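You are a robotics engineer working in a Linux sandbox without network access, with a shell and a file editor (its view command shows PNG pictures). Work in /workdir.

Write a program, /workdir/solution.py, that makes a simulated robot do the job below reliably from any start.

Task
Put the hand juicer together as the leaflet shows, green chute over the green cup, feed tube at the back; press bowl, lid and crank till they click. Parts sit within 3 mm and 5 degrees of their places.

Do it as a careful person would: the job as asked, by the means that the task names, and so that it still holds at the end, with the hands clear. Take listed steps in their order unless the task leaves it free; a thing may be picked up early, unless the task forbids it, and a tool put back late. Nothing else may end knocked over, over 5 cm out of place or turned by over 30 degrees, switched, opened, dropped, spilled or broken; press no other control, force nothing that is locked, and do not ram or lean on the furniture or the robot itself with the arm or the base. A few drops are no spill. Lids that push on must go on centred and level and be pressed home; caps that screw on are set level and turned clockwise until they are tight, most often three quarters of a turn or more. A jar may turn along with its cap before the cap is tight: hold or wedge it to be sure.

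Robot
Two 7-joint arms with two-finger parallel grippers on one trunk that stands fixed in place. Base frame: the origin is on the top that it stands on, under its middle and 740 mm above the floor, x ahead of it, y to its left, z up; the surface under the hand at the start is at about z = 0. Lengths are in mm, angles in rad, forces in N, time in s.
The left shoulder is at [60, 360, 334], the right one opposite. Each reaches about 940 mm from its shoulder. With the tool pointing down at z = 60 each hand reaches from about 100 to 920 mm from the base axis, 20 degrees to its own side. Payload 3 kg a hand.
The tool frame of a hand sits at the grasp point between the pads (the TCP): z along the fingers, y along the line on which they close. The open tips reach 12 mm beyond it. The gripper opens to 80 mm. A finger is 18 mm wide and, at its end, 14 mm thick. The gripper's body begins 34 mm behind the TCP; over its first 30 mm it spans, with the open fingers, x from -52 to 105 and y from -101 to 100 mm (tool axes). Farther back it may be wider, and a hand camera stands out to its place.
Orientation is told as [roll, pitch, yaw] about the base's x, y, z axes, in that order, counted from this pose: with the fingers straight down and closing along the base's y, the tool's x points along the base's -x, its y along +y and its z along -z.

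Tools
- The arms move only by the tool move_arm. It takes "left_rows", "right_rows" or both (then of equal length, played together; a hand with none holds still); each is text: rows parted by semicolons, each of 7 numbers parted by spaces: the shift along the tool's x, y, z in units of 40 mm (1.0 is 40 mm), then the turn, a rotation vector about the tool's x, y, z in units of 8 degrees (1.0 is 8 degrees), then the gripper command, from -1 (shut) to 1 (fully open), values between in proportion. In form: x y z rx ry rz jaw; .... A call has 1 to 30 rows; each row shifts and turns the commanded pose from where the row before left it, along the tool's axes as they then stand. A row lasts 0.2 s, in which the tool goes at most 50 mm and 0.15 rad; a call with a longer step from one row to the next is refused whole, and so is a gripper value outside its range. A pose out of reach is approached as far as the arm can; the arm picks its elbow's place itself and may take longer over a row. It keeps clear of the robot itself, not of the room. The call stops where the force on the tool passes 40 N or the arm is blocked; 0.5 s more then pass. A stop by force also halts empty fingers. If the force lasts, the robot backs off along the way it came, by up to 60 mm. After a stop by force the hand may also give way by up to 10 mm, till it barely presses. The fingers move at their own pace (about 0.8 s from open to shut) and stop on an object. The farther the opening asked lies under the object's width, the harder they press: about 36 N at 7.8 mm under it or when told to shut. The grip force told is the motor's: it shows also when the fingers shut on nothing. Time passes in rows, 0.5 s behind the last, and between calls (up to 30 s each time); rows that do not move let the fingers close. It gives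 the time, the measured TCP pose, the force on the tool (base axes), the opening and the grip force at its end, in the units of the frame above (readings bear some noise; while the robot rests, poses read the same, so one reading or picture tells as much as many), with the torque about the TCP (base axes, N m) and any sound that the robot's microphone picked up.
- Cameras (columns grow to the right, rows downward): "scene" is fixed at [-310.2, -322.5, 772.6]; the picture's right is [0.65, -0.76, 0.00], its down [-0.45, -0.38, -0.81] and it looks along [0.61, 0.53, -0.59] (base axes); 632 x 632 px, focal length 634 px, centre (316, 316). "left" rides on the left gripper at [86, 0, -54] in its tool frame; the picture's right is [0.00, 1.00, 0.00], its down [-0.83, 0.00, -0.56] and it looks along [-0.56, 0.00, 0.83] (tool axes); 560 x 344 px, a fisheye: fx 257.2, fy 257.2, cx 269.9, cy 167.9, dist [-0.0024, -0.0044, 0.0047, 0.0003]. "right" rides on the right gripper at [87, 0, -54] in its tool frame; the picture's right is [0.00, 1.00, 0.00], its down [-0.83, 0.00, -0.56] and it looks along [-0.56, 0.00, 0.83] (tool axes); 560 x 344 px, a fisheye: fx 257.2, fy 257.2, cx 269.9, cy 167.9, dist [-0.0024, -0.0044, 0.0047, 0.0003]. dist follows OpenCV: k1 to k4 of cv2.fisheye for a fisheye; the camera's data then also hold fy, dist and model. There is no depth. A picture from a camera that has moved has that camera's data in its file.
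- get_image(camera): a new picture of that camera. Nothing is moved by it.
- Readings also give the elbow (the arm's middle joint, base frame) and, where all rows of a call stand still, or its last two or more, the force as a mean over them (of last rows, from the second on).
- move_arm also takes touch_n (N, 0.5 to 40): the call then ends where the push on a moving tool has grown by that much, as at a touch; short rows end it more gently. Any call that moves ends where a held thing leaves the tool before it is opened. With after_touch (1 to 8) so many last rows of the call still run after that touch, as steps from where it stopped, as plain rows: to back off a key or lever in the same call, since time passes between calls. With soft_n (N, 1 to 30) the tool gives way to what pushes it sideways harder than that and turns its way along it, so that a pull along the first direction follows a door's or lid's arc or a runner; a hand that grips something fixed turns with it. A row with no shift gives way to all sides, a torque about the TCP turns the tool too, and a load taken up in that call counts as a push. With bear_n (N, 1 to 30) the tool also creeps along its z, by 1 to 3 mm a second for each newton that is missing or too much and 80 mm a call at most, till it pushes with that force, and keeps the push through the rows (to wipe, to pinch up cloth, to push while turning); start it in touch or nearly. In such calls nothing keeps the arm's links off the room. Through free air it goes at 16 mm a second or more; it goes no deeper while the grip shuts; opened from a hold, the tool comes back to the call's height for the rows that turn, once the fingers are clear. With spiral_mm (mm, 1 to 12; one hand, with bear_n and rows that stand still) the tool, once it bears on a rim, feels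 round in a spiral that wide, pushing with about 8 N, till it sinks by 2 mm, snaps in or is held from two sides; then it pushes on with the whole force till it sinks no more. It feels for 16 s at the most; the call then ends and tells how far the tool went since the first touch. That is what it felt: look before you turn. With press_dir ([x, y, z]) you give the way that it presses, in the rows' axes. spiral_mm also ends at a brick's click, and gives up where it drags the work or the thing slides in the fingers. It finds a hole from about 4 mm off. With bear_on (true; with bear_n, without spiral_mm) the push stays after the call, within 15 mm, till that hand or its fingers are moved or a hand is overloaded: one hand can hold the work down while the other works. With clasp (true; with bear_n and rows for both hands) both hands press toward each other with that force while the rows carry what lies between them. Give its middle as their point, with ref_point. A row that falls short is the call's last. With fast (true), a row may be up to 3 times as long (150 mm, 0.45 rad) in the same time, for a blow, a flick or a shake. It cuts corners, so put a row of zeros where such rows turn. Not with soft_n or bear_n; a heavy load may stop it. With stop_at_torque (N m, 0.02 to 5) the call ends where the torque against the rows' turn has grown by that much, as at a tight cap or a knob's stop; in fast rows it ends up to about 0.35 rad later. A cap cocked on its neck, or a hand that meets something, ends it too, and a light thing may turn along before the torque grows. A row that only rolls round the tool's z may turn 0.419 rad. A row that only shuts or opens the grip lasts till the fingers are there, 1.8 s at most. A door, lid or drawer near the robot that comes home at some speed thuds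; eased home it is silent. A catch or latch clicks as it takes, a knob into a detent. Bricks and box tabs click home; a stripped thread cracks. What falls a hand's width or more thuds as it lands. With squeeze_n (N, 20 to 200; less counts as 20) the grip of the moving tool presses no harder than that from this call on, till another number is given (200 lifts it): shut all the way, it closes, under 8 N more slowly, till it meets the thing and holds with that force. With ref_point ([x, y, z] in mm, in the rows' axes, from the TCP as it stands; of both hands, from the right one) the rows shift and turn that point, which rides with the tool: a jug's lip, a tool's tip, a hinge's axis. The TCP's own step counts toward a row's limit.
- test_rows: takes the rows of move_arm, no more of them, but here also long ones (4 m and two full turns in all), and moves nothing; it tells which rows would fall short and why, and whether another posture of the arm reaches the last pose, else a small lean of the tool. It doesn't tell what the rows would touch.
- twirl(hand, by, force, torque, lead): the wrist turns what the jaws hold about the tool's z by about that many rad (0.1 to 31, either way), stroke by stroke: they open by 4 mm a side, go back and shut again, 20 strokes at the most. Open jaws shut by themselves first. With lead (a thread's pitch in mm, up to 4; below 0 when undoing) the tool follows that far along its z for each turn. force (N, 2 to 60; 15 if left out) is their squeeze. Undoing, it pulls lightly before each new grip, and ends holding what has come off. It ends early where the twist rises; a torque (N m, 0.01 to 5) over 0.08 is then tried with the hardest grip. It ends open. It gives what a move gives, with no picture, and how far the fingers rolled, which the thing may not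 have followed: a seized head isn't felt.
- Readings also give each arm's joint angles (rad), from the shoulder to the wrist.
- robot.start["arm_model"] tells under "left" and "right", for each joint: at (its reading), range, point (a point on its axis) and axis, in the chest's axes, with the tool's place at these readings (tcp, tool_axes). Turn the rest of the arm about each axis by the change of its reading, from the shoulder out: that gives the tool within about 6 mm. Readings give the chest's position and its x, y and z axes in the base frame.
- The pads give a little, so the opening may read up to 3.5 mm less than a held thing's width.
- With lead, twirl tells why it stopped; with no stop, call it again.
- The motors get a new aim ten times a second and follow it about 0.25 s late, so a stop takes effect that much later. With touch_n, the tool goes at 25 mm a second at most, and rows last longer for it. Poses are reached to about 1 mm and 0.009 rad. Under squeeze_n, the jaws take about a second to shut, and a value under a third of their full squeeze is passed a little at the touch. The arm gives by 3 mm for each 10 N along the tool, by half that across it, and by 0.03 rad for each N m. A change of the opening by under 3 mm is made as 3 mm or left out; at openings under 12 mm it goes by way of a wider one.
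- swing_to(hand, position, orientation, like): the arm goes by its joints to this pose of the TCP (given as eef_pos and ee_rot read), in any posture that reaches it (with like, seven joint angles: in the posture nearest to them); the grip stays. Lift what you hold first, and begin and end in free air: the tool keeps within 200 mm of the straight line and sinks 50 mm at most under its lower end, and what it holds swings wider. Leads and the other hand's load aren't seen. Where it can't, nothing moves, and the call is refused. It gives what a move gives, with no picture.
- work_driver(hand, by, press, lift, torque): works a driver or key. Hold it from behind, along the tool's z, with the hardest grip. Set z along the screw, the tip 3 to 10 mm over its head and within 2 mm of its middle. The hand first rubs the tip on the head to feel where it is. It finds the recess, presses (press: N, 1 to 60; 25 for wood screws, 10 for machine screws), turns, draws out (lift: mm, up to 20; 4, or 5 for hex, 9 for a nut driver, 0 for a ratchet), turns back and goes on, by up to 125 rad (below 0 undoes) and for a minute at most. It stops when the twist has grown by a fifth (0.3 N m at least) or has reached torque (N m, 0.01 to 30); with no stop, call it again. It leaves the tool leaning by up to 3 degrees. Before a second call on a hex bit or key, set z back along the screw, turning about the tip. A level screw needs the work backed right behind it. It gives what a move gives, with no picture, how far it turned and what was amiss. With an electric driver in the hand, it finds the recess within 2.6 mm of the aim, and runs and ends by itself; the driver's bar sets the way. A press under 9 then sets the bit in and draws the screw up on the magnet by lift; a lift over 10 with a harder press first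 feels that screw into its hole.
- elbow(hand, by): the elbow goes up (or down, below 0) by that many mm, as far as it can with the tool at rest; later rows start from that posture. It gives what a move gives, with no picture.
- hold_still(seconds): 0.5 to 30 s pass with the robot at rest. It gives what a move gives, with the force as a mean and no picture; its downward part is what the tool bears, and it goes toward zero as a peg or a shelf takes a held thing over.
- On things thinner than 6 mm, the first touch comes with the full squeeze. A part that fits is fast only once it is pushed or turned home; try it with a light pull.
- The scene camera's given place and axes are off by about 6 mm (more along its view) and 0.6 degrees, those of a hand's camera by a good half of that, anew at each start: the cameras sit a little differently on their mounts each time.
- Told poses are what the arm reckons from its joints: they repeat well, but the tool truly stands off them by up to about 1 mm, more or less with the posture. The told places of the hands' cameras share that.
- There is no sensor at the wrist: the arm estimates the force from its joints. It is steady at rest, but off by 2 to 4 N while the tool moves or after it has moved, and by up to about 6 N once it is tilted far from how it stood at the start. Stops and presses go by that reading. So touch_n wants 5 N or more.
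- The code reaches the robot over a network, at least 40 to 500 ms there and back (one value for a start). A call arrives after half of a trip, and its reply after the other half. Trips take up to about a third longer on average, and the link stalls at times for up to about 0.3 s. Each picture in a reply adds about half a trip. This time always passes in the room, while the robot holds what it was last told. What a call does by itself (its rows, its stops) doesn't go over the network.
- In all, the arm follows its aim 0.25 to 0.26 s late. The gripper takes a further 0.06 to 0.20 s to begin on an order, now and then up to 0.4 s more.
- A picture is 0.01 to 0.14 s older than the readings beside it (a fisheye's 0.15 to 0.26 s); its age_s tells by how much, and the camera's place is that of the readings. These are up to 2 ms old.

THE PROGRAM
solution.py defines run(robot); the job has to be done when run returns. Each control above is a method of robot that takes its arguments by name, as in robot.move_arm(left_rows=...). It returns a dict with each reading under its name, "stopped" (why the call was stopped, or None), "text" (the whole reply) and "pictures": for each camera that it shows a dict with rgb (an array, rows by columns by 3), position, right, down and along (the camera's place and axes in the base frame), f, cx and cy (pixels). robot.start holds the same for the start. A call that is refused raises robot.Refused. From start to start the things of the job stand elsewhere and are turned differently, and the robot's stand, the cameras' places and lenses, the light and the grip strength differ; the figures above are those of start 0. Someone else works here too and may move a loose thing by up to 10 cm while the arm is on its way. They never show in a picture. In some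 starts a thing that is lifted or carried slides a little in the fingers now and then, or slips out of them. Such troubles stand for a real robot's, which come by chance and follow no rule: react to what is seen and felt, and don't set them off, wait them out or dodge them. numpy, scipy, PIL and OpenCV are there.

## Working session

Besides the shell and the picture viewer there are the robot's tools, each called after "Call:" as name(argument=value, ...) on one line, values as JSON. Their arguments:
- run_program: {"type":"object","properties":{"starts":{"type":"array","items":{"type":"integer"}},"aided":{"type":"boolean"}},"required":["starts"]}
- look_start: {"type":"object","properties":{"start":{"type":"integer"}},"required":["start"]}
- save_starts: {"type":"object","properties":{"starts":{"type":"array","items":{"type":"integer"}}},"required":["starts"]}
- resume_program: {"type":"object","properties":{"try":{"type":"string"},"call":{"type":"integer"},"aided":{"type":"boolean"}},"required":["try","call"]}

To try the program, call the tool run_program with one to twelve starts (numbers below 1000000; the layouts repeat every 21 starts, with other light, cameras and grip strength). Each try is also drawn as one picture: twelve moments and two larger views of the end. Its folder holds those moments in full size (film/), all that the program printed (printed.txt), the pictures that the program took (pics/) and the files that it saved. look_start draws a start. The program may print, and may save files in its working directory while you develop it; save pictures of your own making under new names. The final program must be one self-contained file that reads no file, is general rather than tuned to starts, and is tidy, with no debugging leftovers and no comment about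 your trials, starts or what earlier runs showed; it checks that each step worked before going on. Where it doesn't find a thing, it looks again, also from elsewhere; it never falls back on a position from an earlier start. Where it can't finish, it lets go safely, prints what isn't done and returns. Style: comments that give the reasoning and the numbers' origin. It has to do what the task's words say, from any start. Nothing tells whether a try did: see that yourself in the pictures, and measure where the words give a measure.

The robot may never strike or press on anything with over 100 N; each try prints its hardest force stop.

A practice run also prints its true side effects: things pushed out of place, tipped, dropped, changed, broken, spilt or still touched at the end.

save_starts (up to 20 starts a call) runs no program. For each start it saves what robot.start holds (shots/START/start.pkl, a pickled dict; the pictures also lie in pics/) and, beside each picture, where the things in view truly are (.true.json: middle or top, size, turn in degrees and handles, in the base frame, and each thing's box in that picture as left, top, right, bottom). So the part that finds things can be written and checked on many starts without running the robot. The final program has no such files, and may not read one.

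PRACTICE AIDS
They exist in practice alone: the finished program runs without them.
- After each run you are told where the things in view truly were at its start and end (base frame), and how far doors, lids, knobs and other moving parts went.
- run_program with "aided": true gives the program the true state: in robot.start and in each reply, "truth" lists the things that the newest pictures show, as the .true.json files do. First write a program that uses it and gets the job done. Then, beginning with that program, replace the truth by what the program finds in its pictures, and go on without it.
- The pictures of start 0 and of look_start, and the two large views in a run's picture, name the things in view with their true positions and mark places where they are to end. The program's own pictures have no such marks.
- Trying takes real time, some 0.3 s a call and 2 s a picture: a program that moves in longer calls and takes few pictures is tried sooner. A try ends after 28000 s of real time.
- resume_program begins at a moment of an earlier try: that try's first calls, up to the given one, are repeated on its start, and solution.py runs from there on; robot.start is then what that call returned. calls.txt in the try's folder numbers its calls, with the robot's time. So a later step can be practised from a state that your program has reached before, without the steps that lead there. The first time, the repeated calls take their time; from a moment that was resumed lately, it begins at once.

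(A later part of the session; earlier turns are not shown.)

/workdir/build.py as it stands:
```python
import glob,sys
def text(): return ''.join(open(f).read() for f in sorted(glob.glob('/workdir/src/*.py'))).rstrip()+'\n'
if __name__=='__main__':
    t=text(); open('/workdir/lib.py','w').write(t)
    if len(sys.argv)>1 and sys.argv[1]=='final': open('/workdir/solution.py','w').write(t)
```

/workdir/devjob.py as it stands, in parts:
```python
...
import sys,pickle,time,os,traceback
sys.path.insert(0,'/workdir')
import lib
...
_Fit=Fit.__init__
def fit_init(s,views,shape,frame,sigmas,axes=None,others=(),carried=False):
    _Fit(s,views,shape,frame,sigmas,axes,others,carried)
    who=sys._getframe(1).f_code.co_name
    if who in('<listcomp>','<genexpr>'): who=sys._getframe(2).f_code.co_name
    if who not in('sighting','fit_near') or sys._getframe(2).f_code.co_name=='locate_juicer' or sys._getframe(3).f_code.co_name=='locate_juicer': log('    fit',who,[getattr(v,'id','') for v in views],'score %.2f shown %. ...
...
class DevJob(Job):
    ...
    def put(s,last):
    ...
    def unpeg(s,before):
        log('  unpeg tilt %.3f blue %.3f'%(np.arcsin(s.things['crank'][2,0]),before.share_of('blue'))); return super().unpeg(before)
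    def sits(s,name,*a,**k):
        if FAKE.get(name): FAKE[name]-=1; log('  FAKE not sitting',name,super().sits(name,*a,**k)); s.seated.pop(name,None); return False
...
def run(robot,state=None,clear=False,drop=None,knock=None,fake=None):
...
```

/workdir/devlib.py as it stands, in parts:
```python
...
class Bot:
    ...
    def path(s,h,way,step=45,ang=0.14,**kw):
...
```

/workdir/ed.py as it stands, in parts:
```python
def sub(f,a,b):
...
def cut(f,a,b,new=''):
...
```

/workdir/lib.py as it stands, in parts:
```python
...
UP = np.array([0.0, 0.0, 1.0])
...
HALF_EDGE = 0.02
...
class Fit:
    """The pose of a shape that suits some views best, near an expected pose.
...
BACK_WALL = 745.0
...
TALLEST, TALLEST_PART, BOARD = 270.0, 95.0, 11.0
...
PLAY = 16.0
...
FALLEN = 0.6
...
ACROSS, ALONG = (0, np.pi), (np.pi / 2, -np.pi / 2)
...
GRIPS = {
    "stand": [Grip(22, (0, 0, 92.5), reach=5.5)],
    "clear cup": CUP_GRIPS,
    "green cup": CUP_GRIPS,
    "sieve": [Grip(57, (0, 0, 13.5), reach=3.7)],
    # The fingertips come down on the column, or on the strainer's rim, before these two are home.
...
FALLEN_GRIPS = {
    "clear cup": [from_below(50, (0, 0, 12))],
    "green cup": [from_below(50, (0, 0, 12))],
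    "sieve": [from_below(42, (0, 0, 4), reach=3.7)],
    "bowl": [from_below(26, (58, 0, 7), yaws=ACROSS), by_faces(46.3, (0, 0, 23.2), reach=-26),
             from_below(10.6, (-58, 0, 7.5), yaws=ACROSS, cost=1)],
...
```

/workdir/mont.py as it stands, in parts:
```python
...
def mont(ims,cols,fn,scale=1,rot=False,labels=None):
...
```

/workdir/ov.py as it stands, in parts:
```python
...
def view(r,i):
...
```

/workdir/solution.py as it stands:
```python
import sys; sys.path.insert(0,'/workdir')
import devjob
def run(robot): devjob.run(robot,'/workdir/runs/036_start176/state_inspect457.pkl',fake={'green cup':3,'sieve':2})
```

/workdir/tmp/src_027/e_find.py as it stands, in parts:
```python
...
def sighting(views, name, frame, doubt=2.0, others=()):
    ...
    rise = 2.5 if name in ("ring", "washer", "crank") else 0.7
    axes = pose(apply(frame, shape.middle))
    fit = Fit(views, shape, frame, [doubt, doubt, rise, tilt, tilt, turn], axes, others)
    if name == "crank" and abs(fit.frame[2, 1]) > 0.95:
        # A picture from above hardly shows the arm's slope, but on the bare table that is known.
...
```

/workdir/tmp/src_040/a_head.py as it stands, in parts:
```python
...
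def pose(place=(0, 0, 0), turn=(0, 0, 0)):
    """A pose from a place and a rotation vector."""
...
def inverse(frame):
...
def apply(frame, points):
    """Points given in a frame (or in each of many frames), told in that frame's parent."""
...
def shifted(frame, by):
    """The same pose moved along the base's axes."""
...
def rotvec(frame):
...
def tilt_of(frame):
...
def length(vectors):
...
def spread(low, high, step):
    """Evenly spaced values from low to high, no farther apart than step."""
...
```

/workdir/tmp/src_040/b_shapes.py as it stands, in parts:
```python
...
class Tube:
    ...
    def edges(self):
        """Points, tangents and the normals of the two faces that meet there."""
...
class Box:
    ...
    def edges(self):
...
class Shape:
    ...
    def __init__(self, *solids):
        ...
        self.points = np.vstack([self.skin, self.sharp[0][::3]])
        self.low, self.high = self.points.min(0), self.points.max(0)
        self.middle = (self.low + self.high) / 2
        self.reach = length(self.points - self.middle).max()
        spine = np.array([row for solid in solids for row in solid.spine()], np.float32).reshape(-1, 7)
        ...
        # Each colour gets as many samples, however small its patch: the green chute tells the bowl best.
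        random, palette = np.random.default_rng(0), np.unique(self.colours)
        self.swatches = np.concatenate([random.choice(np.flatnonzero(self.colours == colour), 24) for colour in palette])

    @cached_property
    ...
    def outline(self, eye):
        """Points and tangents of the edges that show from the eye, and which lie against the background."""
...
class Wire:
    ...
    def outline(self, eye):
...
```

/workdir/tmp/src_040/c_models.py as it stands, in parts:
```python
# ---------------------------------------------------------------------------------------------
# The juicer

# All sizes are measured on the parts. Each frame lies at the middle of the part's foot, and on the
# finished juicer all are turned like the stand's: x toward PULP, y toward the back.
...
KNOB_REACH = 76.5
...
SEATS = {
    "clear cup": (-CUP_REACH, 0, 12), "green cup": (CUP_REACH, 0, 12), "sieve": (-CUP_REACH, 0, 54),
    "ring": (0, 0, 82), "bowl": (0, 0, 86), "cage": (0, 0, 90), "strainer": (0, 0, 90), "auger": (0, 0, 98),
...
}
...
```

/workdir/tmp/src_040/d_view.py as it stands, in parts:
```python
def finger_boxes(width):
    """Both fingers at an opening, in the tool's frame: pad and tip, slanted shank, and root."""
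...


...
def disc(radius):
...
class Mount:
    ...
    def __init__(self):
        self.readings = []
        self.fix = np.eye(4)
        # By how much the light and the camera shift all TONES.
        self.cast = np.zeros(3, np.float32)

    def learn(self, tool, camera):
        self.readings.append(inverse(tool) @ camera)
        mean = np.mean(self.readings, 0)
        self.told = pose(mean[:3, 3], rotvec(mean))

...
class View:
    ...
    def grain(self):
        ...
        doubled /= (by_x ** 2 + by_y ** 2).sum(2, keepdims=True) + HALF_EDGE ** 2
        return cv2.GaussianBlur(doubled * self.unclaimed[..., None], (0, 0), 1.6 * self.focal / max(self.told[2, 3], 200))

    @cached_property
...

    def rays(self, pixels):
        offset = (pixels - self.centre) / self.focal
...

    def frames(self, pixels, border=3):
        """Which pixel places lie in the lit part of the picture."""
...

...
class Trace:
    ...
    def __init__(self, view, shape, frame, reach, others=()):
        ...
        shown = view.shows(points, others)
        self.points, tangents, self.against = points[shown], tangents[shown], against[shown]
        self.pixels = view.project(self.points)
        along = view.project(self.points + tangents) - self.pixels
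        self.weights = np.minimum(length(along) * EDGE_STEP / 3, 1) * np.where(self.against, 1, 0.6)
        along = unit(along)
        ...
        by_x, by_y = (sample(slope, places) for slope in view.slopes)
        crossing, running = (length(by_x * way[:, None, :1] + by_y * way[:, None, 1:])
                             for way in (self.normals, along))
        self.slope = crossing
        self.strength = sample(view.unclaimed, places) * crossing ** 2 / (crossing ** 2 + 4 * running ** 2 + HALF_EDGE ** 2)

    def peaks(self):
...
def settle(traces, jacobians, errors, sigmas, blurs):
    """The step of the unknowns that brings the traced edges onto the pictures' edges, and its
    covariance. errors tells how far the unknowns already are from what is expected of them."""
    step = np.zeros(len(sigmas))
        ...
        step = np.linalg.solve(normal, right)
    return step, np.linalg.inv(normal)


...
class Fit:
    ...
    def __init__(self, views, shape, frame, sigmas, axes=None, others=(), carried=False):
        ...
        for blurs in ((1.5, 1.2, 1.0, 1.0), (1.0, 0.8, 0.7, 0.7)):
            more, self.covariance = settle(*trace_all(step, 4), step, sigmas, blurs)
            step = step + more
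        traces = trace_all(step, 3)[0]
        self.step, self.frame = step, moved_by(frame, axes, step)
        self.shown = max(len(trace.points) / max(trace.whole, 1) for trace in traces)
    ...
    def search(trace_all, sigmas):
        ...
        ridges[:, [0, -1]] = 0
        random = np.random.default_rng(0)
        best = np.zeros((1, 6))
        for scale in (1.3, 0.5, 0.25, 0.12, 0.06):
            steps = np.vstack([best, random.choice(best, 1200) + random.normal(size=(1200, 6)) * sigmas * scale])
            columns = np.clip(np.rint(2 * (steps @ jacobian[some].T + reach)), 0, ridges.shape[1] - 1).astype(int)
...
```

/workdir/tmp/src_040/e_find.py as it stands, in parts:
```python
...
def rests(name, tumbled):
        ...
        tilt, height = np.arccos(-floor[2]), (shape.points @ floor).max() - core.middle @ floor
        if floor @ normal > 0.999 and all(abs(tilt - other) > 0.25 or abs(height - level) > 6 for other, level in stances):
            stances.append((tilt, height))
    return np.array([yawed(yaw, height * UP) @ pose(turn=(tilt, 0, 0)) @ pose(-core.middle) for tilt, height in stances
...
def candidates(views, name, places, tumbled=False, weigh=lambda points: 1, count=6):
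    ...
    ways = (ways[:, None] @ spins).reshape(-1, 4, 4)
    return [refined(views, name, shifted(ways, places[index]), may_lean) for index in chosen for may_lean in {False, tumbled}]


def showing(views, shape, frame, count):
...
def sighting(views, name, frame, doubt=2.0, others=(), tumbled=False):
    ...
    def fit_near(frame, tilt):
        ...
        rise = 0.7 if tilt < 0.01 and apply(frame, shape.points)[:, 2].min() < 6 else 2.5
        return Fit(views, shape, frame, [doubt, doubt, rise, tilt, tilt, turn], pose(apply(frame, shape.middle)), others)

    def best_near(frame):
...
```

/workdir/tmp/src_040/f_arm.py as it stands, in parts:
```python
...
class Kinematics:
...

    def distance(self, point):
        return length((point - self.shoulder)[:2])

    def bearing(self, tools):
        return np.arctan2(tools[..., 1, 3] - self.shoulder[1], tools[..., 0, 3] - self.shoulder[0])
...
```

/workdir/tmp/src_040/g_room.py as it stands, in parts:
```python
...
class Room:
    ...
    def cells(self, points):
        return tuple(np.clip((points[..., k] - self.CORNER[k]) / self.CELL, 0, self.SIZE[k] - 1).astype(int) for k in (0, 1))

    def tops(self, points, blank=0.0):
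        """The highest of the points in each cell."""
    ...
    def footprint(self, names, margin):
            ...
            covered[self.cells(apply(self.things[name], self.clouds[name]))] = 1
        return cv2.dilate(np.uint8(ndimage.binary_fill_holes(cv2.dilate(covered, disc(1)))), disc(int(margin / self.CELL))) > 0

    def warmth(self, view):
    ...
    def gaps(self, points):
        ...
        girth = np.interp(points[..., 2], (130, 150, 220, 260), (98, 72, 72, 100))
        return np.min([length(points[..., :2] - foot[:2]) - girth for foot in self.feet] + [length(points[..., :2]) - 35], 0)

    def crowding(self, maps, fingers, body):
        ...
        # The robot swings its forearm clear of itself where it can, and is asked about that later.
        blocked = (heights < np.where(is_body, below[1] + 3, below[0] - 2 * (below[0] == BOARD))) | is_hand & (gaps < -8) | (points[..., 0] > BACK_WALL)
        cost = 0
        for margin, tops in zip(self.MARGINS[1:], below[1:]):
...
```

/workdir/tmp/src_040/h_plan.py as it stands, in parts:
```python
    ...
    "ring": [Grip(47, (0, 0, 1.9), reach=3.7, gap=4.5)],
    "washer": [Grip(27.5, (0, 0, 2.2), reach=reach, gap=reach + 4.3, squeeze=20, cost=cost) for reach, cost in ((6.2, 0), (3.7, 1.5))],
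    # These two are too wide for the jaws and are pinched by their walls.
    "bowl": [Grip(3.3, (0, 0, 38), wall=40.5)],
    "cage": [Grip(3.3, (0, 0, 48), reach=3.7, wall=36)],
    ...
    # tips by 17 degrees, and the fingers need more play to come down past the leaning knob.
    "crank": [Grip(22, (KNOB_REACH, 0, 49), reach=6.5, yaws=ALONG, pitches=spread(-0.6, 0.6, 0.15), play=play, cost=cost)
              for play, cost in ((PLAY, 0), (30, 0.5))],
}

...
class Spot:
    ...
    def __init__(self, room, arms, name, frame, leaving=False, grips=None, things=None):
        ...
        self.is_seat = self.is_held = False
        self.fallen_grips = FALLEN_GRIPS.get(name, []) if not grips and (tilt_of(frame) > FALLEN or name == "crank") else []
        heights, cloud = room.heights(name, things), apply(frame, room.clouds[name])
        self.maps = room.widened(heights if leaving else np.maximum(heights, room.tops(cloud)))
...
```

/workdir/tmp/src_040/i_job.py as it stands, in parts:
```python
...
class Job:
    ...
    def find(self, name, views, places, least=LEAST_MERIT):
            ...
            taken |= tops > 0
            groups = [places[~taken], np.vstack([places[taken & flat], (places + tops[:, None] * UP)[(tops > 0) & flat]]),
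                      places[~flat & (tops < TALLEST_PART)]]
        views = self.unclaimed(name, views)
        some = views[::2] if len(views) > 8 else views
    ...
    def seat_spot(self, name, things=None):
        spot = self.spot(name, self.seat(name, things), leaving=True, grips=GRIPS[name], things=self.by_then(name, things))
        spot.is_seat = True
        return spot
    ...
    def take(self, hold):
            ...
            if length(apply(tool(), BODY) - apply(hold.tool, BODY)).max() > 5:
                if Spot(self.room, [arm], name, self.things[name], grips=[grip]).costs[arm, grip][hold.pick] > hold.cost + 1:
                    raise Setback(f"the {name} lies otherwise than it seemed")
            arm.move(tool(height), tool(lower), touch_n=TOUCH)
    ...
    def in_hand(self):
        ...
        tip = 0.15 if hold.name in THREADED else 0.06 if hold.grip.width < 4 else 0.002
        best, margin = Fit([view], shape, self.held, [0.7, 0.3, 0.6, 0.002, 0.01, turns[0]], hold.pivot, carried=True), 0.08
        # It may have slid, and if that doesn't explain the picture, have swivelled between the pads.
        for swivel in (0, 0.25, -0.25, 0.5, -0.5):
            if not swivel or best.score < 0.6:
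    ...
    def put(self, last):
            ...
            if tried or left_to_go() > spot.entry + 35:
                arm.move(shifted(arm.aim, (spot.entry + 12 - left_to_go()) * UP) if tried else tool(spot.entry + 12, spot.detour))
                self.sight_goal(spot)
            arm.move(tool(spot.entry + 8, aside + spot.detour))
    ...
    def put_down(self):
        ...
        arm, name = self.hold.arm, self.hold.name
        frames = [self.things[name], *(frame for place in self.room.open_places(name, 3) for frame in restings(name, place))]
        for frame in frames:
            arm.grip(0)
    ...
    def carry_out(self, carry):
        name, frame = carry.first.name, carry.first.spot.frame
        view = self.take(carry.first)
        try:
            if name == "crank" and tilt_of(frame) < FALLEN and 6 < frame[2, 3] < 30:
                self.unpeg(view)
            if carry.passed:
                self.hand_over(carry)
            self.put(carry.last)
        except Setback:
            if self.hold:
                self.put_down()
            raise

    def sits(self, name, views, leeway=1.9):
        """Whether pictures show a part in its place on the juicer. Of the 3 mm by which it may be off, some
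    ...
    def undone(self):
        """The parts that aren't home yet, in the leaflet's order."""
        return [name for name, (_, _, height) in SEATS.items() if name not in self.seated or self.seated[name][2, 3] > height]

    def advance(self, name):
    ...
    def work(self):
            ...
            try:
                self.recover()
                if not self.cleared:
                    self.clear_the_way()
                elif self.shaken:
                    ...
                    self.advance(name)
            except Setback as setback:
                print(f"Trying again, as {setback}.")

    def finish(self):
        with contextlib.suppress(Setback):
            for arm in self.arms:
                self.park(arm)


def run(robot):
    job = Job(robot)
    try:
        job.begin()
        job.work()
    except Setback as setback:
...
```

```bash
cd /workdir && cat > tmp/e6.py <<'E'
import sys; sys.path.insert(0,'/workdir')
from ed import *
B,C,D,E_,F,G,H,I=['src/'+n+'.py' for n in 'b_shapes c_models d_view e_find f_arm g_room h_plan i_job'.split()]
sub(B,'''        self.low, self.high = self.points.min(0), self.points.max(0)
        self.middle = (self.low + self.high) / 2
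''','''        self.middle = (self.points.min(0) + self.points.max(0)) / 2
''')
sub(B,'''        random, palette = np.random.default_rng(0), np.unique(self.colours)
        self.swatches = np.concatenate([random.choice(np.flatnonzero(self.colours == colour), 24) for colour in palette])
''','''        random = np.random.default_rng(0)
        self.swatches = np.concatenate([random.choice(np.flatnonzero(self.colours == colour), 24)
                                        for colour in np.unique(self.colours)])
''')
sub(D,'''def finger_boxes(width):''','''# ---------------------------------------------------------------------------------------------
# The hand

def finger_boxes(width):''')
sub(D,'''        self.readings = []
        self.fix = np.eye(4)
''','''        self.readings = []
        self.told, self.fix = np.eye(4), np.eye(4)
''')
sub(D,'''    def learn(self, tool, camera):
''','''    def learn(self, tool, camera):
        """Averages the camera's told pose on the tool, since each reading of the tool bears some noise."""
''')
sub(D,'''        return cv2.GaussianBlur(doubled * self.unclaimed[..., None], (0, 0), 1.6 * self.focal / max(self.told[2, 3], 200))
''','''        blur = 1.6 * self.focal / max(self.told[2, 3], 200)
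        return cv2.GaussianBlur(doubled * self.unclaimed[..., None], (0, 0), blur)
''')
cut(D,'    def rays(self, pixels):','    def frames(')
sub(D,"self.points, tangents, self.against = points[shown], tangents[shown], against[shown]","self.points, tangents, against = points[shown], tangents[shown], against[shown]")
sub(D,"np.where(self.against, 1, 0.6)","np.where(against, 1, 0.6)")
sub(D,'''        self.weights = np.minimum(length(along)''','''        # Samples that crowd within 3 px count as one, and an edge between two faces shows less than an outline.
        self.weights = np.minimum(length(along)''')
sub(D,'''        crossing, running = (length(by_x * way[:, None, :1] + by_y * way[:, None, 1:])
                             for way in (self.normals, along))
        self.slope = crossing
        self.strength = sample(view.unclaimed, places) * crossing ** 2 / (crossing ** 2 + 4 * running ** 2 + HALF_EDGE ** 2)
''','''        self.slope, running = (length(by_x * way[:, None, :1] + by_y * way[:, None, 1:])
                               for way in (self.normals, along))
        # An edge that runs another way than the shape's doesn't count.
        self.strength = self.slope ** 2 / (self.slope ** 2 + 4 * running ** 2 + HALF_EDGE ** 2)
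        self.strength *= sample(view.unclaimed, places)
''')
sub(D,'''    """The step of the unknowns that brings the traced edges onto the pictures' edges, and its
    covariance. errors tells how far the unknowns already are from what is expected of them."""''','''    """The step of the unknowns that brings the traced edges, each good to 0.5 px, onto the pictures' edges.
    errors tells how far the unknowns already are from what is expected of them."""''')
sub(D,"    return step, np.linalg.inv(normal)","    return step")
sub(D,'''            more, self.covariance = settle(*trace_all(step, 4), step, sigmas, blurs)
            step = step + more
''','''            step = step + settle(*trace_all(step, 4), step, sigmas, blurs)
''')
sub(D,"        self.step, self.frame = step, moved_by(frame, axes, step)","        self.frame = moved_by(frame, axes, step)")
cut(F,'    def distance(self, point):','    def bearing(')
sub(E_,'''        if floor @ normal > 0.999 and all(abs(tilt - other) > 0.25 or abs(height - level) > 6 for other, level in stances):
''','''        is_new = all(abs(tilt - other) > 0.25 or abs(height - level) > 6 for other, level in stances)
        if floor @ normal > 0.999 and is_new:
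''')
sub(E_,'''    return [refined(views, name, shifted(ways, places[index]), may_lean) for index in chosen for may_lean in {False, tumbled}]
''','''    return [refined(views, name, shifted(ways, places[index]), may_lean)
            for index in chosen for may_lean in {False, tumbled}]
''')
sub(E_,'''        return Fit(views, shape, frame, [doubt, doubt, rise, tilt, tilt, turn], pose(apply(frame, shape.middle)), others)
''','''        axes = pose(apply(frame, shape.middle))
        return Fit(views, shape, frame, [doubt, doubt, rise, tilt, tilt, turn], axes, others)
''')
sub(G,'''        return tuple(np.clip((points[..., k] - self.CORNER[k]) / self.CELL, 0, self.SIZE[k] - 1).astype(int) for k in (0, 1))
''','''        return tuple(np.clip((points[..., k] - self.CORNER[k]) / self.CELL, 0, self.SIZE[k] - 1).astype(int)
                     for k in (0, 1))
''')
sub(G,'''        return cv2.dilate(np.uint8(ndimage.binary_fill_holes(cv2.dilate(covered, disc(1)))), disc(int(margin / self.CELL))) > 0
''','''        filled = ndimage.binary_fill_holes(cv2.dilate(covered, disc(1)))
        return cv2.dilate(np.uint8(filled), disc(int(margin / self.CELL))) > 0
''')
sub(G,'''        return np.min([length(points[..., :2] - foot[:2]) - girth for foot in self.feet] + [length(points[..., :2]) - 35], 0)
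''','''        from_feet = [length(points[..., :2] - foot[:2]) - girth for foot in self.feet]
        return np.min([*from_feet, length(points[..., :2]) - 35], 0)
''')
sub(G,'''        blocked = (heights < np.where(is_body, below[1] + 3, below[0] - 2 * (below[0] == BOARD))) | is_hand & (gaps < -8) | (points[..., 0] > BACK_WALL)
''','''        blocked = is_hand & (gaps < -8) | (points[..., 0] > BACK_WALL)
        blocked |= heights < np.where(is_body, below[1] + 3, below[0] - 2 * (below[0] == BOARD))
''')
sub(H,'''    "washer": [Grip(27.5, (0, 0, 2.2), reach=reach, gap=reach + 4.3, squeeze=20, cost=cost) for reach, cost in ((6.2, 0), (3.7, 1.5))],
''','''    "washer": [Grip(27.5, (0, 0, 2.2), reach=reach, gap=reach + 4.3, squeeze=20, cost=cost)
               for reach, cost in ((6.2, 0), (3.7, 1.5))],
''')
sub(H,'''    "crank": [Grip(22, (KNOB_REACH, 0, 49), reach=6.5, yaws=ALONG, pitches=spread(-0.6, 0.6, 0.15), play=play, cost=cost)
              for play, cost in ((PLAY, 0), (30, 0.5))],
''','''    "crank": [Grip(22, (KNOB_REACH, 0, 49), reach=6.5, yaws=ALONG, pitches=spread(-0.6, 0.6, 0.15),
                   play=play, cost=cost) for play, cost in ((PLAY, 0), (30, 0.5))],
''')
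sub(H,'''        self.fallen_grips = FALLEN_GRIPS.get(name, []) if not grips and (tilt_of(frame) > FALLEN or name == "crank") else []
''','''        is_fallen = tilt_of(frame) > FALLEN or name == "crank"
        self.fallen_grips = FALLEN_GRIPS.get(name, []) if is_fallen and not grips else []
''')
sub(I,'''            groups = [places[~taken], np.vstack([places[taken & flat], (places + tops[:, None] * UP)[(tops > 0) & flat]]),
                      places[~flat & (tops < TALLEST_PART)]]
''','''            on_top = (places + tops[:, None] * UP)[(tops > 0) & flat]
            groups = [places[~taken], np.vstack([places[taken & flat], on_top]), places[~flat & (tops < TALLEST_PART)]]
''')
sub(I,'''        spot = self.spot(name, self.seat(name, things), leaving=True, grips=GRIPS[name], things=self.by_then(name, things))
''','''        seat, things = self.seat(name, things), self.by_then(name, things)
        spot = self.spot(name, seat, leaving=True, grips=GRIPS[name], things=things)
''')
sub(I,'''                if Spot(self.room, [arm], name, self.things[name], grips=[grip]).costs[arm, grip][hold.pick] > hold.cost + 1:
''','''                spot = Spot(self.room, [arm], name, self.things[name], grips=[grip])
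                if spot.costs[arm, grip][hold.pick] > hold.cost + 1:
''')
sub(I,'''        best, margin = Fit([view], shape, self.held, [0.7, 0.3, 0.6, 0.002, 0.01, turns[0]], hold.pivot, carried=True), 0.08
        # It may have slid, and if that doesn't explain the picture, have swivelled between the pads.
''','''        best = Fit([view], shape, self.held, [0.7, 0.3, 0.6, 0.002, 0.01, turns[0]], hold.pivot, carried=True)
        # It may have slid, and if that doesn't explain the picture, have swivelled between the pads.
        # A freer fit scores a little more by chance, so it has to win by a margin.
        margin = 0.08
''')
sub(I,'''                arm.move(shifted(arm.aim, (spot.entry + 12 - left_to_go()) * UP) if tried else tool(spot.entry + 12, spot.detour))
''','''                straight_up = shifted(arm.aim, (spot.entry + 12 - left_to_go()) * UP)
                arm.move(straight_up if tried else tool(spot.entry + 12, spot.detour))
''')
sub(I,'''        frames = [self.things[name], *(frame for place in self.room.open_places(name, 3) for frame in restings(name, place))]
''','''        frames = [self.things[name]]
        frames += [frame for place in self.room.open_places(name, 3) for frame in restings(name, place)]
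''')
sub(I,'''        return [name for name, (_, _, height) in SEATS.items() if name not in self.seated or self.seated[name][2, 3] > height]
''','''        return [name for name, seat in SEATS.items() if name not in self.seated or self.seated[name][2, 3] > seat[2]]
''')
cut(I,'''        view = self.take(carry.first)
        try:''','    def sits(','''        view = self.take(carry.first)
        if name == "crank" and tilt_of(frame) < FALLEN and 6 < frame[2, 3] < 30:
            self.unpeg(view)
        if carry.passed:
            self.hand_over(carry)
        self.put(carry.last)

''')
sub(I,'''            try:
                self.recover()
''','''            try:
                if self.hold:
                    self.put_down()
                self.recover()
''')
cut(I,'    def finish(self):','def run(robot)','''    def finish(self):
        """Frees the hands and takes them clear of everything."""
        with contextlib.suppress(Setback):
            if self.hold:
                self.put_down()
        for arm in self.arms:
            with contextlib.suppress(Setback):
                self.park(arm)


''')
sub(I,'''    except Setback as setback:
        print(f"Stopped''','''    except (Setback, robot.Refused) as setback:
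        print(f"Stopped''')
# dev
sub('devjob.py','''    _Fit(s,views,shape,frame,sigmas,axes,others,carried)
''','''    _Fit(s,views,shape,frame,sigmas,axes,others,carried)
    ax=frame if axes is None else axes; m=inverse(ax)@s.frame@inverse(frame)@ax; s.step=np.r_[m[:3,3],rotvec(m)]
''')
E
python3 tmp/e6.py && python3 build.py && awk 'length>120{print FILENAME":"FNR": "length}' src/*.py; grep -n "\.low\b\|\.high\b" src/*.py *.py | grep -v "^lib\|f_arm" | cut -c1-100; python3 -c "import lib, devjob"; tail -c 300 src/c_models.py
```

```text
 98),
    "washer": (0, 0, 148), "lid": (0, 0, 126), "pusher": (0, TUBE_OFFSET, 160), "crank": (0, 0, 174),
}
# Till they are pressed, these rest so much higher.
PROUD = {"bowl": 1.3, "lid": 2.2, "crank": 1.7}
# These have no guide that centres them.
UNGUIDED = ("clear cup", "green cup", "sieve")
```

```bash
cd /workdir && python3 build.py final && wc -l solution.py
```

```text
2355 solution.py
```

Call:
run_program(starts=[210,211,212,213,214,215])

```text
start 210: the program ran to its end; ended at 735 s after 593 calls; force stops 0; side effects: none; picture: runs/041_start210/film.png
truly, at the start (base frame, mm): juicer stand middle [348.0, 175.0, 58.0], turned -90.0 degrees; clear juice cup middle [305.0, -2.0, 26.0], turned -87.0 degrees; green pulp cup middle [560.0, -84.0, 26.0], turned -16.0 degrees; pip sieve middle [117.0, 126.0, 9.0], turned 28.0 degrees; orange sealing ring middle [478.0, 215.0, 20.0], turned -90.0 degrees; green wiper cage middle [215.0, 345.0, 26.0], turned 159.0 degrees; steel strainer middle [148.0, 245.0, 31.0], turned 5.0 degrees; brown auger middle [205.0, 27.0, 48.0], turned 101.0 degrees; white thrust washer middle [478.0, 140.0, 20.0], turned -90.0 degrees; green pusher middle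 [361.0, -93.0, 16.0], turned -68.0 degrees; juicing bowl middle [523.0, 485.0, 23.0], turned -97.0 degrees; juicer lid middle [375.0, 440.0, 26.0], turned -115.0 degrees; crank middle [431.0, 99.0, 14.0], turned -70.0 degrees; leaflet middle [642.0, 175.0, 133.0], turned -90.0 degrees; black cartridge middle [441.0, 610.0, 44.0], turned -90.0 degrees; swan-neck spout middle [426.0, 688.0, 79.0], turned -90.0 degrees
truly, at the end (base frame, mm): juicer stand middle [348.0, 175.0, 58.0], turned -90.0 degrees; clear juice cup middle [348.0, 261.0, 38.0], turned 33.0 degrees; green pulp cup middle [347.0, 88.0, 38.0], turned -31.0 degrees; pip sieve middle [348.0, 260.0, 63.0], turned 103.0 degrees; green wiper cage middle [349.0, 175.0, 116.0], turned -137.0 degrees; steel strainer middle [348.0, 175.0, 121.0], turned 94.0 degrees; brown auger middle [348.0, 175.0, 146.0], turned 85.0 degrees; green pusher middle [375.0, 175.0, 176.0], turned -173.0 degrees; juicing bowl middle [348.0, 173.0, 109.0], turned -90.0 degrees; juicer lid middle [348.0, 175.0, 152.0], turned -91.0 degrees; crank middle [348.0, 134.0, 204.0], turned -90.0 degrees; leaflet middle [642.0, -450.0, 133.0], turned -90.0 degrees; swivel spout middle [473.0, -489.0, 45.0], turned 180.0 degrees
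Trying again, as the washer doesn't seem to sit in its place.

start 211: the program ran to its end; ended at 814 s after 582 calls; force stops 0; side effects: none; picture: runs/041_start211/film.png
truly, at the start (base frame, mm): juicer stand middle [273.0, 116.0, 58.0], turned 5.0 degrees; clear juice cup middle [297.0, -68.0, 26.0], turned -98.0 degrees; green pulp cup middle [308.0, -177.0, 26.0], turned -107.0 degrees; pip sieve middle [118.0, -138.0, 9.0], turned -170.0 degrees; orange sealing ring middle [486.0, 62.0, 20.0], turned -90.0 degrees; green wiper cage middle [234.0, 330.0, 26.0], turned -65.0 degrees; steel strainer middle [346.0, 284.0, 31.0], turned 84.0 degrees; brown auger middle [391.0, -4.0, 48.0], turned 61.0 degrees; white thrust washer middle [485.0, -13.0, 20.0], turned -90.0 degrees; green pusher middle [194.0, -90.0, 16.0], turned -31.0 degrees; juicing bowl middle [468.0, 252.0, 23.0], turned -90.0 degrees; juicer lid middle [56.0, 169.0, 26.0], turned 71.0 degrees; crank middle [181.0, 2.0, 9.0], turned -2.0 degrees; leaflet middle [643.0, 65.0, 133.0], turned -90.0 degrees; blue draining board middle [485.0, -53.0, 14.0], turned -90.0 degrees; black cartridge middle [441.0, 510.0, 44.0], turned -90.0 degrees
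truly, at the end (base frame, mm): juicer stand middle [273.0, 116.0, 58.0], turned 5.0 degrees; clear juice cup middle [188.0, 109.0, 38.0], turned -139.0 degrees; green pulp cup middle [359.0, 124.0, 38.0], turned -118.0 degrees; pip sieve middle [188.0, 109.0, 63.0], turned 135.0 degrees; orange sealing ring middle [273.0, 116.0, 84.0], turned -26.0 degrees; green wiper cage middle [273.0, 115.0, 116.0], turned 179.0 degrees; steel strainer middle [274.0, 116.0, 121.0], turned 88.0 degrees; green pusher middle [271.0, 143.0, 176.0], turned 4.0 degrees; juicing bowl middle [275.0, 116.0, 109.0], turned 5.0 degrees; juicer lid middle [273.0, 116.0, 152.0], turned 6.0 degrees; crank middle [314.0, 119.0, 204.0], turned 4.0 degrees; leaflet middle [642.0, -550.0, 133.0], turned -90.0 degrees; large white ring middle [458.0, -342.0, 20.0], turned -90.0 degrees; small white ring middle [393.0, -342.0, 20.0], turned -90.0 degrees; blue valve middle [325.0, -342.0, 41.0], turned -90.0 degrees
Trying again, as the cage isn't where it was.

start 212: the program ran to its end; ended at 730 s after 558 calls; force stops 0; side effects: none; picture: runs/041_start212/film.png
truly, at the start (base frame, mm): juicer stand middle [348.0, 75.0, 58.0], turned -90.0 degrees; clear juice cup middle [265.0, -106.0, 26.0], turned 74.0 degrees; green pulp cup middle [368.0, -202.0, 26.0], turned -90.0 degrees; pip sieve middle [361.0, -115.0, 9.0], turned -72.0 degrees; orange sealing ring middle [485.0, 99.0, 20.0], turned -87.0 degrees; steel strainer middle [146.0, 82.0, 31.0], turned 31.0 degrees; brown auger middle [285.0, -203.0, 48.0], turned -151.0 degrees; white thrust washer middle [488.0, 24.0, 20.0], turned -87.0 degrees; green pusher middle [466.0, -208.0, 16.0],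 turned -172.0 degrees; juicing bowl middle [513.0, 308.0, 23.0], turned -71.0 degrees; juicer lid middle [351.0, 315.0, 26.0], turned 78.0 degrees; crank middle [237.0, 82.0, 9.0], turned 89.0 degrees; leaflet middle [648.0, -32.0, 133.0], turned -89.0 degrees; blue draining board middle [490.0, -16.0, 14.0], turned -87.0 degrees; large white ring middle [458.0, -278.0, 20.0], turned -90.0 degrees; large white ring middle [458.0, -342.0, 20.0], turned -90.0 degrees
truly, at the end (base frame, mm): juicer stand middle [348.0, 75.0, 58.0], turned -90.0 degrees; clear juice cup middle [349.0, 161.0, 38.0], turned 74.0 degrees; green pulp cup middle [348.0, -10.0, 38.0], turned 180.0 degrees; pip sieve middle [348.0, 161.0, 63.0], turned -27.0 degrees; green wiper cage middle [349.0, 76.0, 116.0], turned -36.0 degrees; steel strainer middle [348.0, 76.0, 121.0], turned -119.0 degrees; brown auger middle [348.0, 75.0, 146.0], turned -136.0 degrees; green pusher middle [375.0, 75.0, 176.0], turned 67.0 degrees; juicing bowl middle [348.0, 73.0, 109.0], turned -90.0 degrees; juicer lid middle [348.0, 75.0, 152.0], turned -90.0 degrees; crank middle [348.0, 34.0, 204.0], turned -89.0 degrees; large white ring middle [458.0, -342.0, 20.0], turned -90.0 degrees; leaflet middle [642.0, -550.0, 133.0], turned -90.0 degrees; small white ring middle [393.0, -342.0, 20.0], turned -90.0 degrees; blue valve middle [325.0, -342.0, 41.0], turned -90.0 degrees

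start 213: the program ran to its end; ended at 1036 s after 752 calls; force stops 0; side effects: none; picture: runs/041_start213/film.png
truly, at the start (base frame, mm): juicer stand middle [324.0, 86.0, 58.0], turned -81.0 degrees; clear juice cup middle [380.0, -123.0, 26.0], turned -4.0 degrees; green pulp cup middle [359.0, -201.0, 26.0], turned -88.0 degrees; pip sieve middle [159.0, 45.0, 9.0], turned -36.0 degrees; orange sealing ring middle [462.0, 101.0, 20.0], turned -86.0 degrees; green wiper cage middle [220.0, 339.0, 26.0], turned -97.0 degrees; steel strainer middle [96.0, 144.0, 31.0], turned 154.0 degrees; brown auger middle [258.0, -155.0, 48.0], turned 111.0 degrees; white thrust washer middle [467.0, 26.0, 20.0], turned -86.0 degrees; green pusher middle [547.0, -213.0, 16.0], turned -55.0 degrees; juicing bowl middle [479.0, 325.0, 23.0], turned 87.0 degrees; juicer lid middle [366.0, 330.0, 26.0], turned -87.0 degrees; crank middle [103.0, -88.0, 9.0], turned -125.0 degrees; leaflet middle [649.0, 108.0, 133.0], turned -90.0 degrees; large white ring middle [458.0, -278.0, 20.0], turned -90.0 degrees; small white ring middle [393.0, -278.0, 20.0], turned -90.0 degrees
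truly, at the end (base frame, mm): juicer stand middle [324.0, 86.0, 58.0], turned -81.0 degrees; clear juice cup middle [312.0, 170.0, 38.0], turned 34.0 degrees; green pulp cup middle [337.0, 1.0, 38.0], turned -169.0 degrees; pip sieve middle [312.0, 171.0, 63.0], turned -147.0 degrees; green wiper cage middle [324.0, 85.0, 116.0], turned -27.0 degrees; steel strainer middle [324.0, 85.0, 121.0], turned -152.0 degrees; brown auger middle [324.0, 85.0, 146.0], turned 135.0 degrees; green pusher middle [351.0, 89.0, 176.0], turned -106.0 degrees; juicing bowl middle [324.0, 84.0, 109.0], turned -81.0 degrees; juicer lid middle [324.0, 86.0, 152.0], turned -81.0 degrees; crank middle [330.0, 45.0, 204.0], turned -81.0 degrees; leaflet middle [642.0, -550.0, 133.0], turned -90.0 degrees; large white ring middle [458.0, -342.0, 20.0], turned -90.0 degrees; small white ring middle [393.0, -342.0, 20.0], turned -90.0 degrees
Trying again, as the crank lies otherwise than it seemed.
Trying again, as the crank lies otherwise than it seemed.
Trying again, as the crank lies otherwise than it seemed.
Trying again, as the crank lies otherwise than it seemed.
Trying again, as the crank lies otherwise than it seemed.
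Trying again, as the crank lies otherwise than it seemed.
Trying again, as the crank lies otherwise than it seemed.
Trying again, as the crank lies otherwise than it seemed.
Trying again, as the crank lies otherwise than it seemed.
Trying again, as the crank lies otherwise than it seemed.
Trying again, as the crank lies otherwise than it seemed.
Trying again, as the crank lies otherwise than it seemed.

start 214: the program ran to its end; ended at 964 s after 604 calls; force stops 0; side effects: none; picture: runs/041_start214/film.png
truly, at the start (base frame, mm): juicer stand middle [340.0, 56.0, 58.0], turned -97.0 degrees; clear juice cup middle [343.0, -124.0, 26.0], turned 0.0 degrees; green pulp cup middle [371.0, -199.0, 26.0], turned -95.0 degrees; pip sieve middle [228.0, -190.0, 9.0], turned -96.0 degrees; orange sealing ring middle [480.0, 144.0, 20.0], turned -90.0 degrees; green wiper cage middle [194.0, 59.0, 26.0], turned -39.0 degrees; steel strainer middle [209.0, 285.0, 31.0], turned 164.0 degrees; brown auger middle [24.0, -139.0, 48.0], turned 123.0 degrees; white thrust washer middle [480.0, 69.0, 20.0], turned -90.0 degrees; green pusher middle [589.0, -262.0, 16.0], turned -155.0 degrees; juicing bowl middle [461.0, 291.0, 23.0], turned -83.0 degrees; juicer lid middle [327.0, 305.0, 26.0], turned 47.0 degrees; crank middle [200.0, -86.0, 9.0], turned -161.0 degrees; leaflet middle [634.0, 156.0, 133.0], turned -90.0 degrees; blue draining board middle [480.0, 29.0, 14.0], turned -90.0 degrees; large white ring middle [458.0, -278.0, 20.0], turned -90.0 degrees
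truly, at the end (base frame, mm): juicer stand middle [340.0, 56.0, 58.0], turned -97.0 degrees; clear juice cup middle [351.0, 141.0, 38.0], turned 157.0 degrees; green pulp cup middle [330.0, -29.0, 38.0], turned -87.0 degrees; pip sieve middle [351.0, 141.0, 63.0], turned -89.0 degrees; green wiper cage middle [341.0, 56.0, 116.0], turned -77.0 degrees; steel strainer middle [341.0, 56.0, 121.0], turned -113.0 degrees; brown auger middle [340.0, 55.0, 146.0], turned 85.0 degrees; green pusher middle [367.0, 53.0, 178.0], turned 62.0 degrees; juicing bowl middle [340.0, 54.0, 109.0], turned -97.0 degrees; juicer lid middle [340.0, 56.0, 154.0], turned -97.0 degrees; crank middle [334.0, 14.0, 204.0], turned -98.0 degrees; leaflet middle [642.0, -550.0, 133.0], turned -90.0 degrees; large white ring middle [458.0, -342.0, 20.0], turned -90.0 degrees; small white ring middle [393.0, -342.0, 20.0], turned -90.0 degrees
Trying again, as the ring doesn't seem to sit in its place.
Trying again, as the ring doesn't seem to sit in its place.
Trying again, as the ring lies otherwise than it seemed.

start 215: the program ran to its end; ended at 651 s after 528 calls; force stops 0; side effects: none; picture: runs/041_start215/film.png
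truly, at the start (base frame, mm): juicer stand middle [351.0, 78.0, 58.0], turned -89.0 degrees; clear juice cup middle [361.0, -99.0, 26.0], turned -80.0 degrees; green pulp cup middle [452.0, -195.0, 26.0], turned -135.0 degrees; pip sieve middle [168.0, 39.0, 9.0], turned -98.0 degrees; orange sealing ring middle [491.0, 167.0, 20.0], turned -97.0 degrees; green wiper cage middle [199.0, 304.0, 26.0], turned 136.0 degrees; steel strainer middle [225.0, 150.0, 31.0], turned 167.0 degrees; brown auger middle [253.0, 54.0, 48.0], turned 156.0 degrees; white thrust washer middle [483.0, 92.0, 20.0], turned -97.0 degrees; green pusher middle [176.0, -52.0, 16.0], turned -105.0 degrees; juicing bowl middle [509.0, 394.0, 23.0], turned 80.0 degrees; juicer lid middle [348.0, 327.0, 26.0], turned -68.0 degrees; crank middle [470.0, -18.0, 39.0], turned -97.0 degrees; leaflet middle [647.0, 57.0, 133.0], turned -89.0 degrees; large white ring middle [458.0, -278.0, 20.0], turned -90.0 degrees; blue draining board middle [478.0, 53.0, 14.0], turned -97.0 degrees
truly, at the end (base frame, mm): juicer stand middle [351.0, 78.0, 58.0], turned -89.0 degrees; clear juice cup middle [351.0, 162.0, 38.0], turned -49.0 degrees; green pulp cup middle [352.0, -7.0, 38.0], turned -105.0 degrees; pip sieve middle [350.0, 163.0, 63.0], turned -52.0 degrees; orange sealing ring middle [350.0, 77.0, 84.0], turned -49.0 degrees; green wiper cage middle [351.0, 77.0, 116.0], turned 30.0 degrees; steel strainer middle [351.0, 78.0, 121.0], turned 168.0 degrees; brown auger middle [351.0, 77.0, 146.0], turned -99.0 degrees; white thrust washer middle [351.0, 77.0, 150.0], turned 10.0 degrees; green pusher middle [378.0, 78.0, 176.0], turned -149.0 degrees; juicing bowl middle [351.0, 76.0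, 109.0], turned -89.0 degrees; juicer lid middle [351.0, 78.0, 152.0], turned -90.0 degrees; crank middle [350.0, 36.0, 204.0], turned -91.0 degrees; large white ring middle [458.0, -342.0, 20.0], turned -90.0 degrees; leaflet middle [642.0, -550.0, 133.0], turned -90.0 degrees; small white ring middle [393.0, -342.0, 20.0], turned -90.0 degrees
Trying again, as the ring doesn't seem to sit in its place.
Trying again, as the washer doesn't seem to sit in its place.
```

```bash
cd /workdir; ls runs/041_start214 runs/041_start214/pics | head -30; ls runs/041_start214/pics | wc -l; sed -n 1,12p runs/041_start214/calls.txt | cut -c1-200; cat mont.py
```

```text
runs/041_start214:
calls.txt
film
film.png
pics
printed.txt
solution.py

runs/041_start214/pics:
000_left.json
000_left.png
000_right.json
000_right.png
000_scene.json
000_scene.png
013_left.json
013_left.png
017_left.json
017_left.png
023_left.json
023_left.png
027_left.json
027_left.png
033_left.json
033_left.png
036_left.json
036_left.png
042_left.json
042_left.png
046_left.json
198
1 1.6 s move_arm
2 2.8 s move_arm
3 4.0 s move_arm
4 5.6 s swing_to
5 6.8 s move_arm
6 8.1 s move_arm
7 10.1 s swing_to
8 13.0 s swing_to
9 14.9 s move_arm
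10 16.1 s move_arm
11 16.6 s get_image
12 18.1 s move_arm
import sys,pickle,numpy as np,cv2
def mont(ims,cols,fn,scale=1,rot=False,labels=None):
    ims=[np.ascontiguousarray(i[::-1,::-1]) if rot else i for i in ims]
    ims=[cv2.resize(i,None,fx=scale,fy=scale,interpolation=cv2.INTER_CUBIC) for i in ims]
    H=max(i.shape[0] for i in ims);W=max(i.shape[1] for i in ims)
    rows=(len(ims)+cols-1)//cols
    out=np.zeros((H*rows,W*cols,3),np.uint8)
    for k,i in enumerate(ims):
        if i.ndim==2: i=np.dstack([i]*3)
        i=i.copy()
        if labels: cv2.putText(i,str(labels[k]),(4,14),0,0.5,(255,255,0),1,cv2.LINE_AA)
        out[k//cols*H:k//cols*H+i.shape[0],k%cols*W:k%cols*W+i.shape[1]]=i
    cv2.imwrite(fn,out[...,::-1])
```

```bash
cd /workdir && cat > tmp/pm.py <<'E'
"""pm.py run:start a b [scale] : montage of the program's own pictures a..b"""
import sys,glob,cv2
sys.path.insert(0,'/workdir')
from mont import mont
r,s=sys.argv[1].split(':'); d=glob.glob('/workdir/runs/%03d_start%s'%(int(r),s))[0]
fs=sorted(f for f in glob.glob(d+'/pics/*.png') if '/000_' not in f); fs.sort(key=lambda f:int(f.split('/')[-1].split('_')[0]))
ids=list(range(int(sys.argv[2]),min(int(sys.argv[3]),len(fs)))) if ',' not in sys.argv[2] else list(map(int,sys.argv[2].strip(',').split(',')))
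k=float(sys.argv[4]) if len(sys.argv)>4 else 0.6
print(len(fs))
mont([cv2.imread(fs[i])[...,::-1] for i in ids],max(1,int(1700/560/k)),'/workdir/tmp/o.png',k,labels=['%d %s'%(i,fs[i].split('/')[-1][:-4]) for i in ids])
E
python3 tmp/pm.py 41:214 40 65
```

```text
96
```

View /workdir/tmp/o.png

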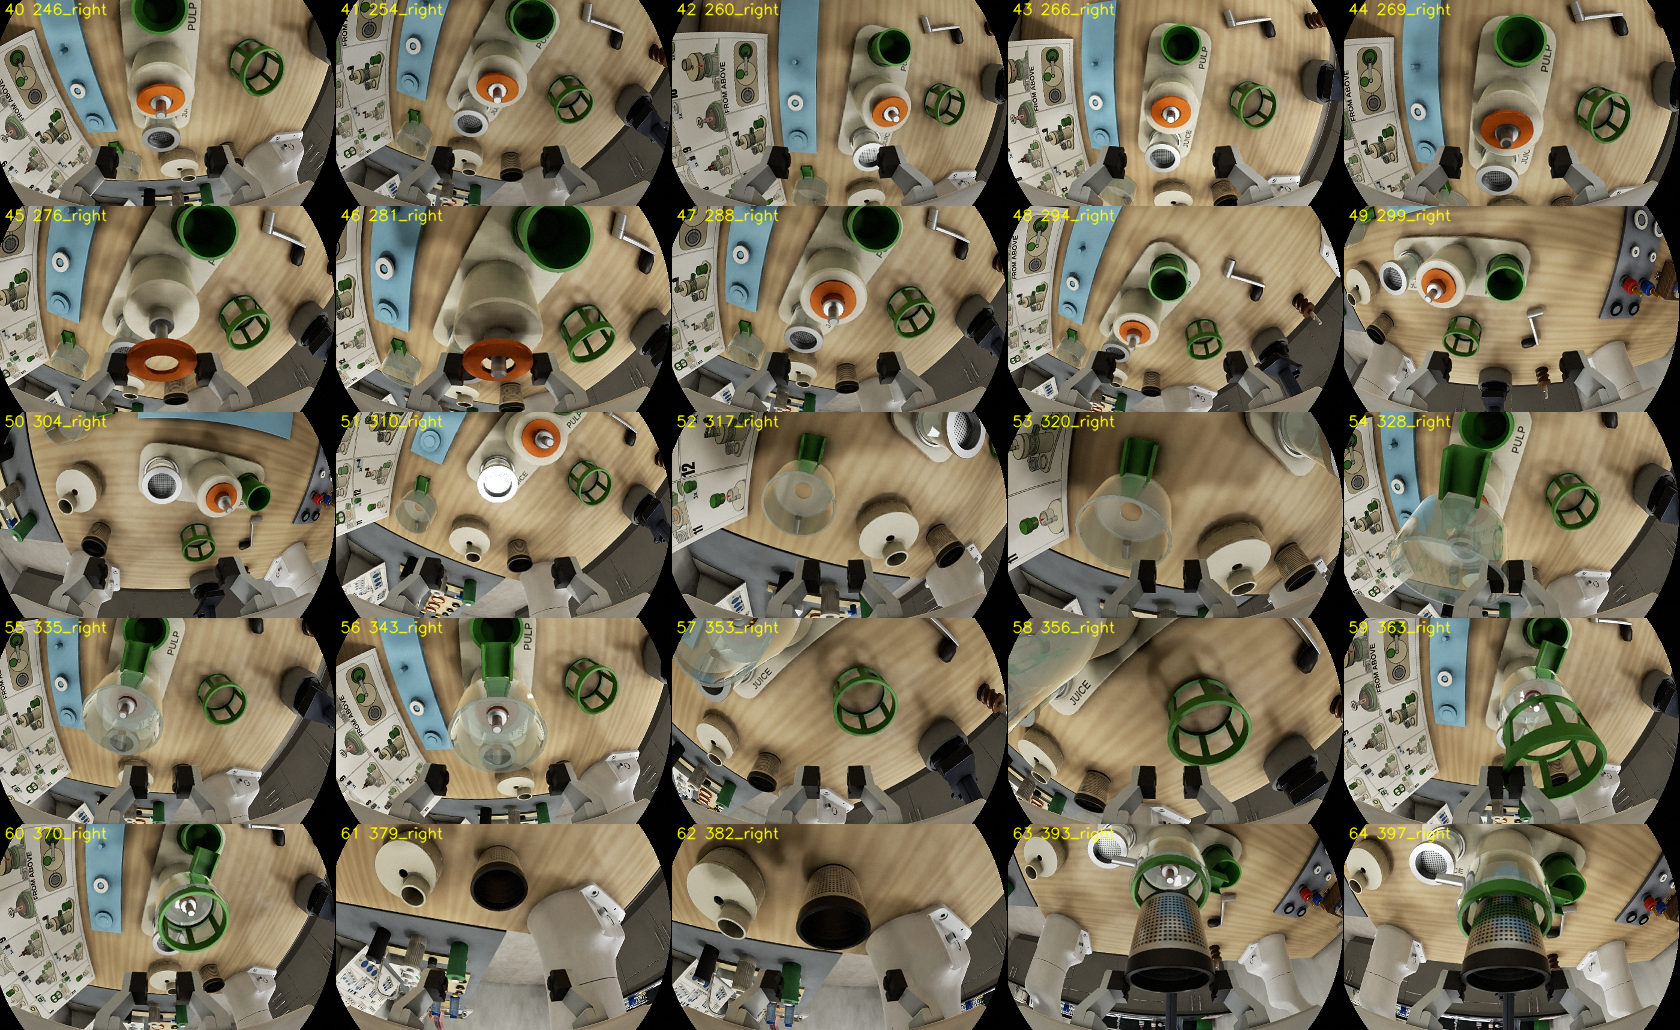

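```bash
cd /workdir && cp solution.py tmp/final_041.py && cp tmp/wrapper.py solution.py && cat solution.py
```

```text
import sys; sys.path.insert(0,'/workdir')
import devjob
def run(robot): devjob.run(robot)
```

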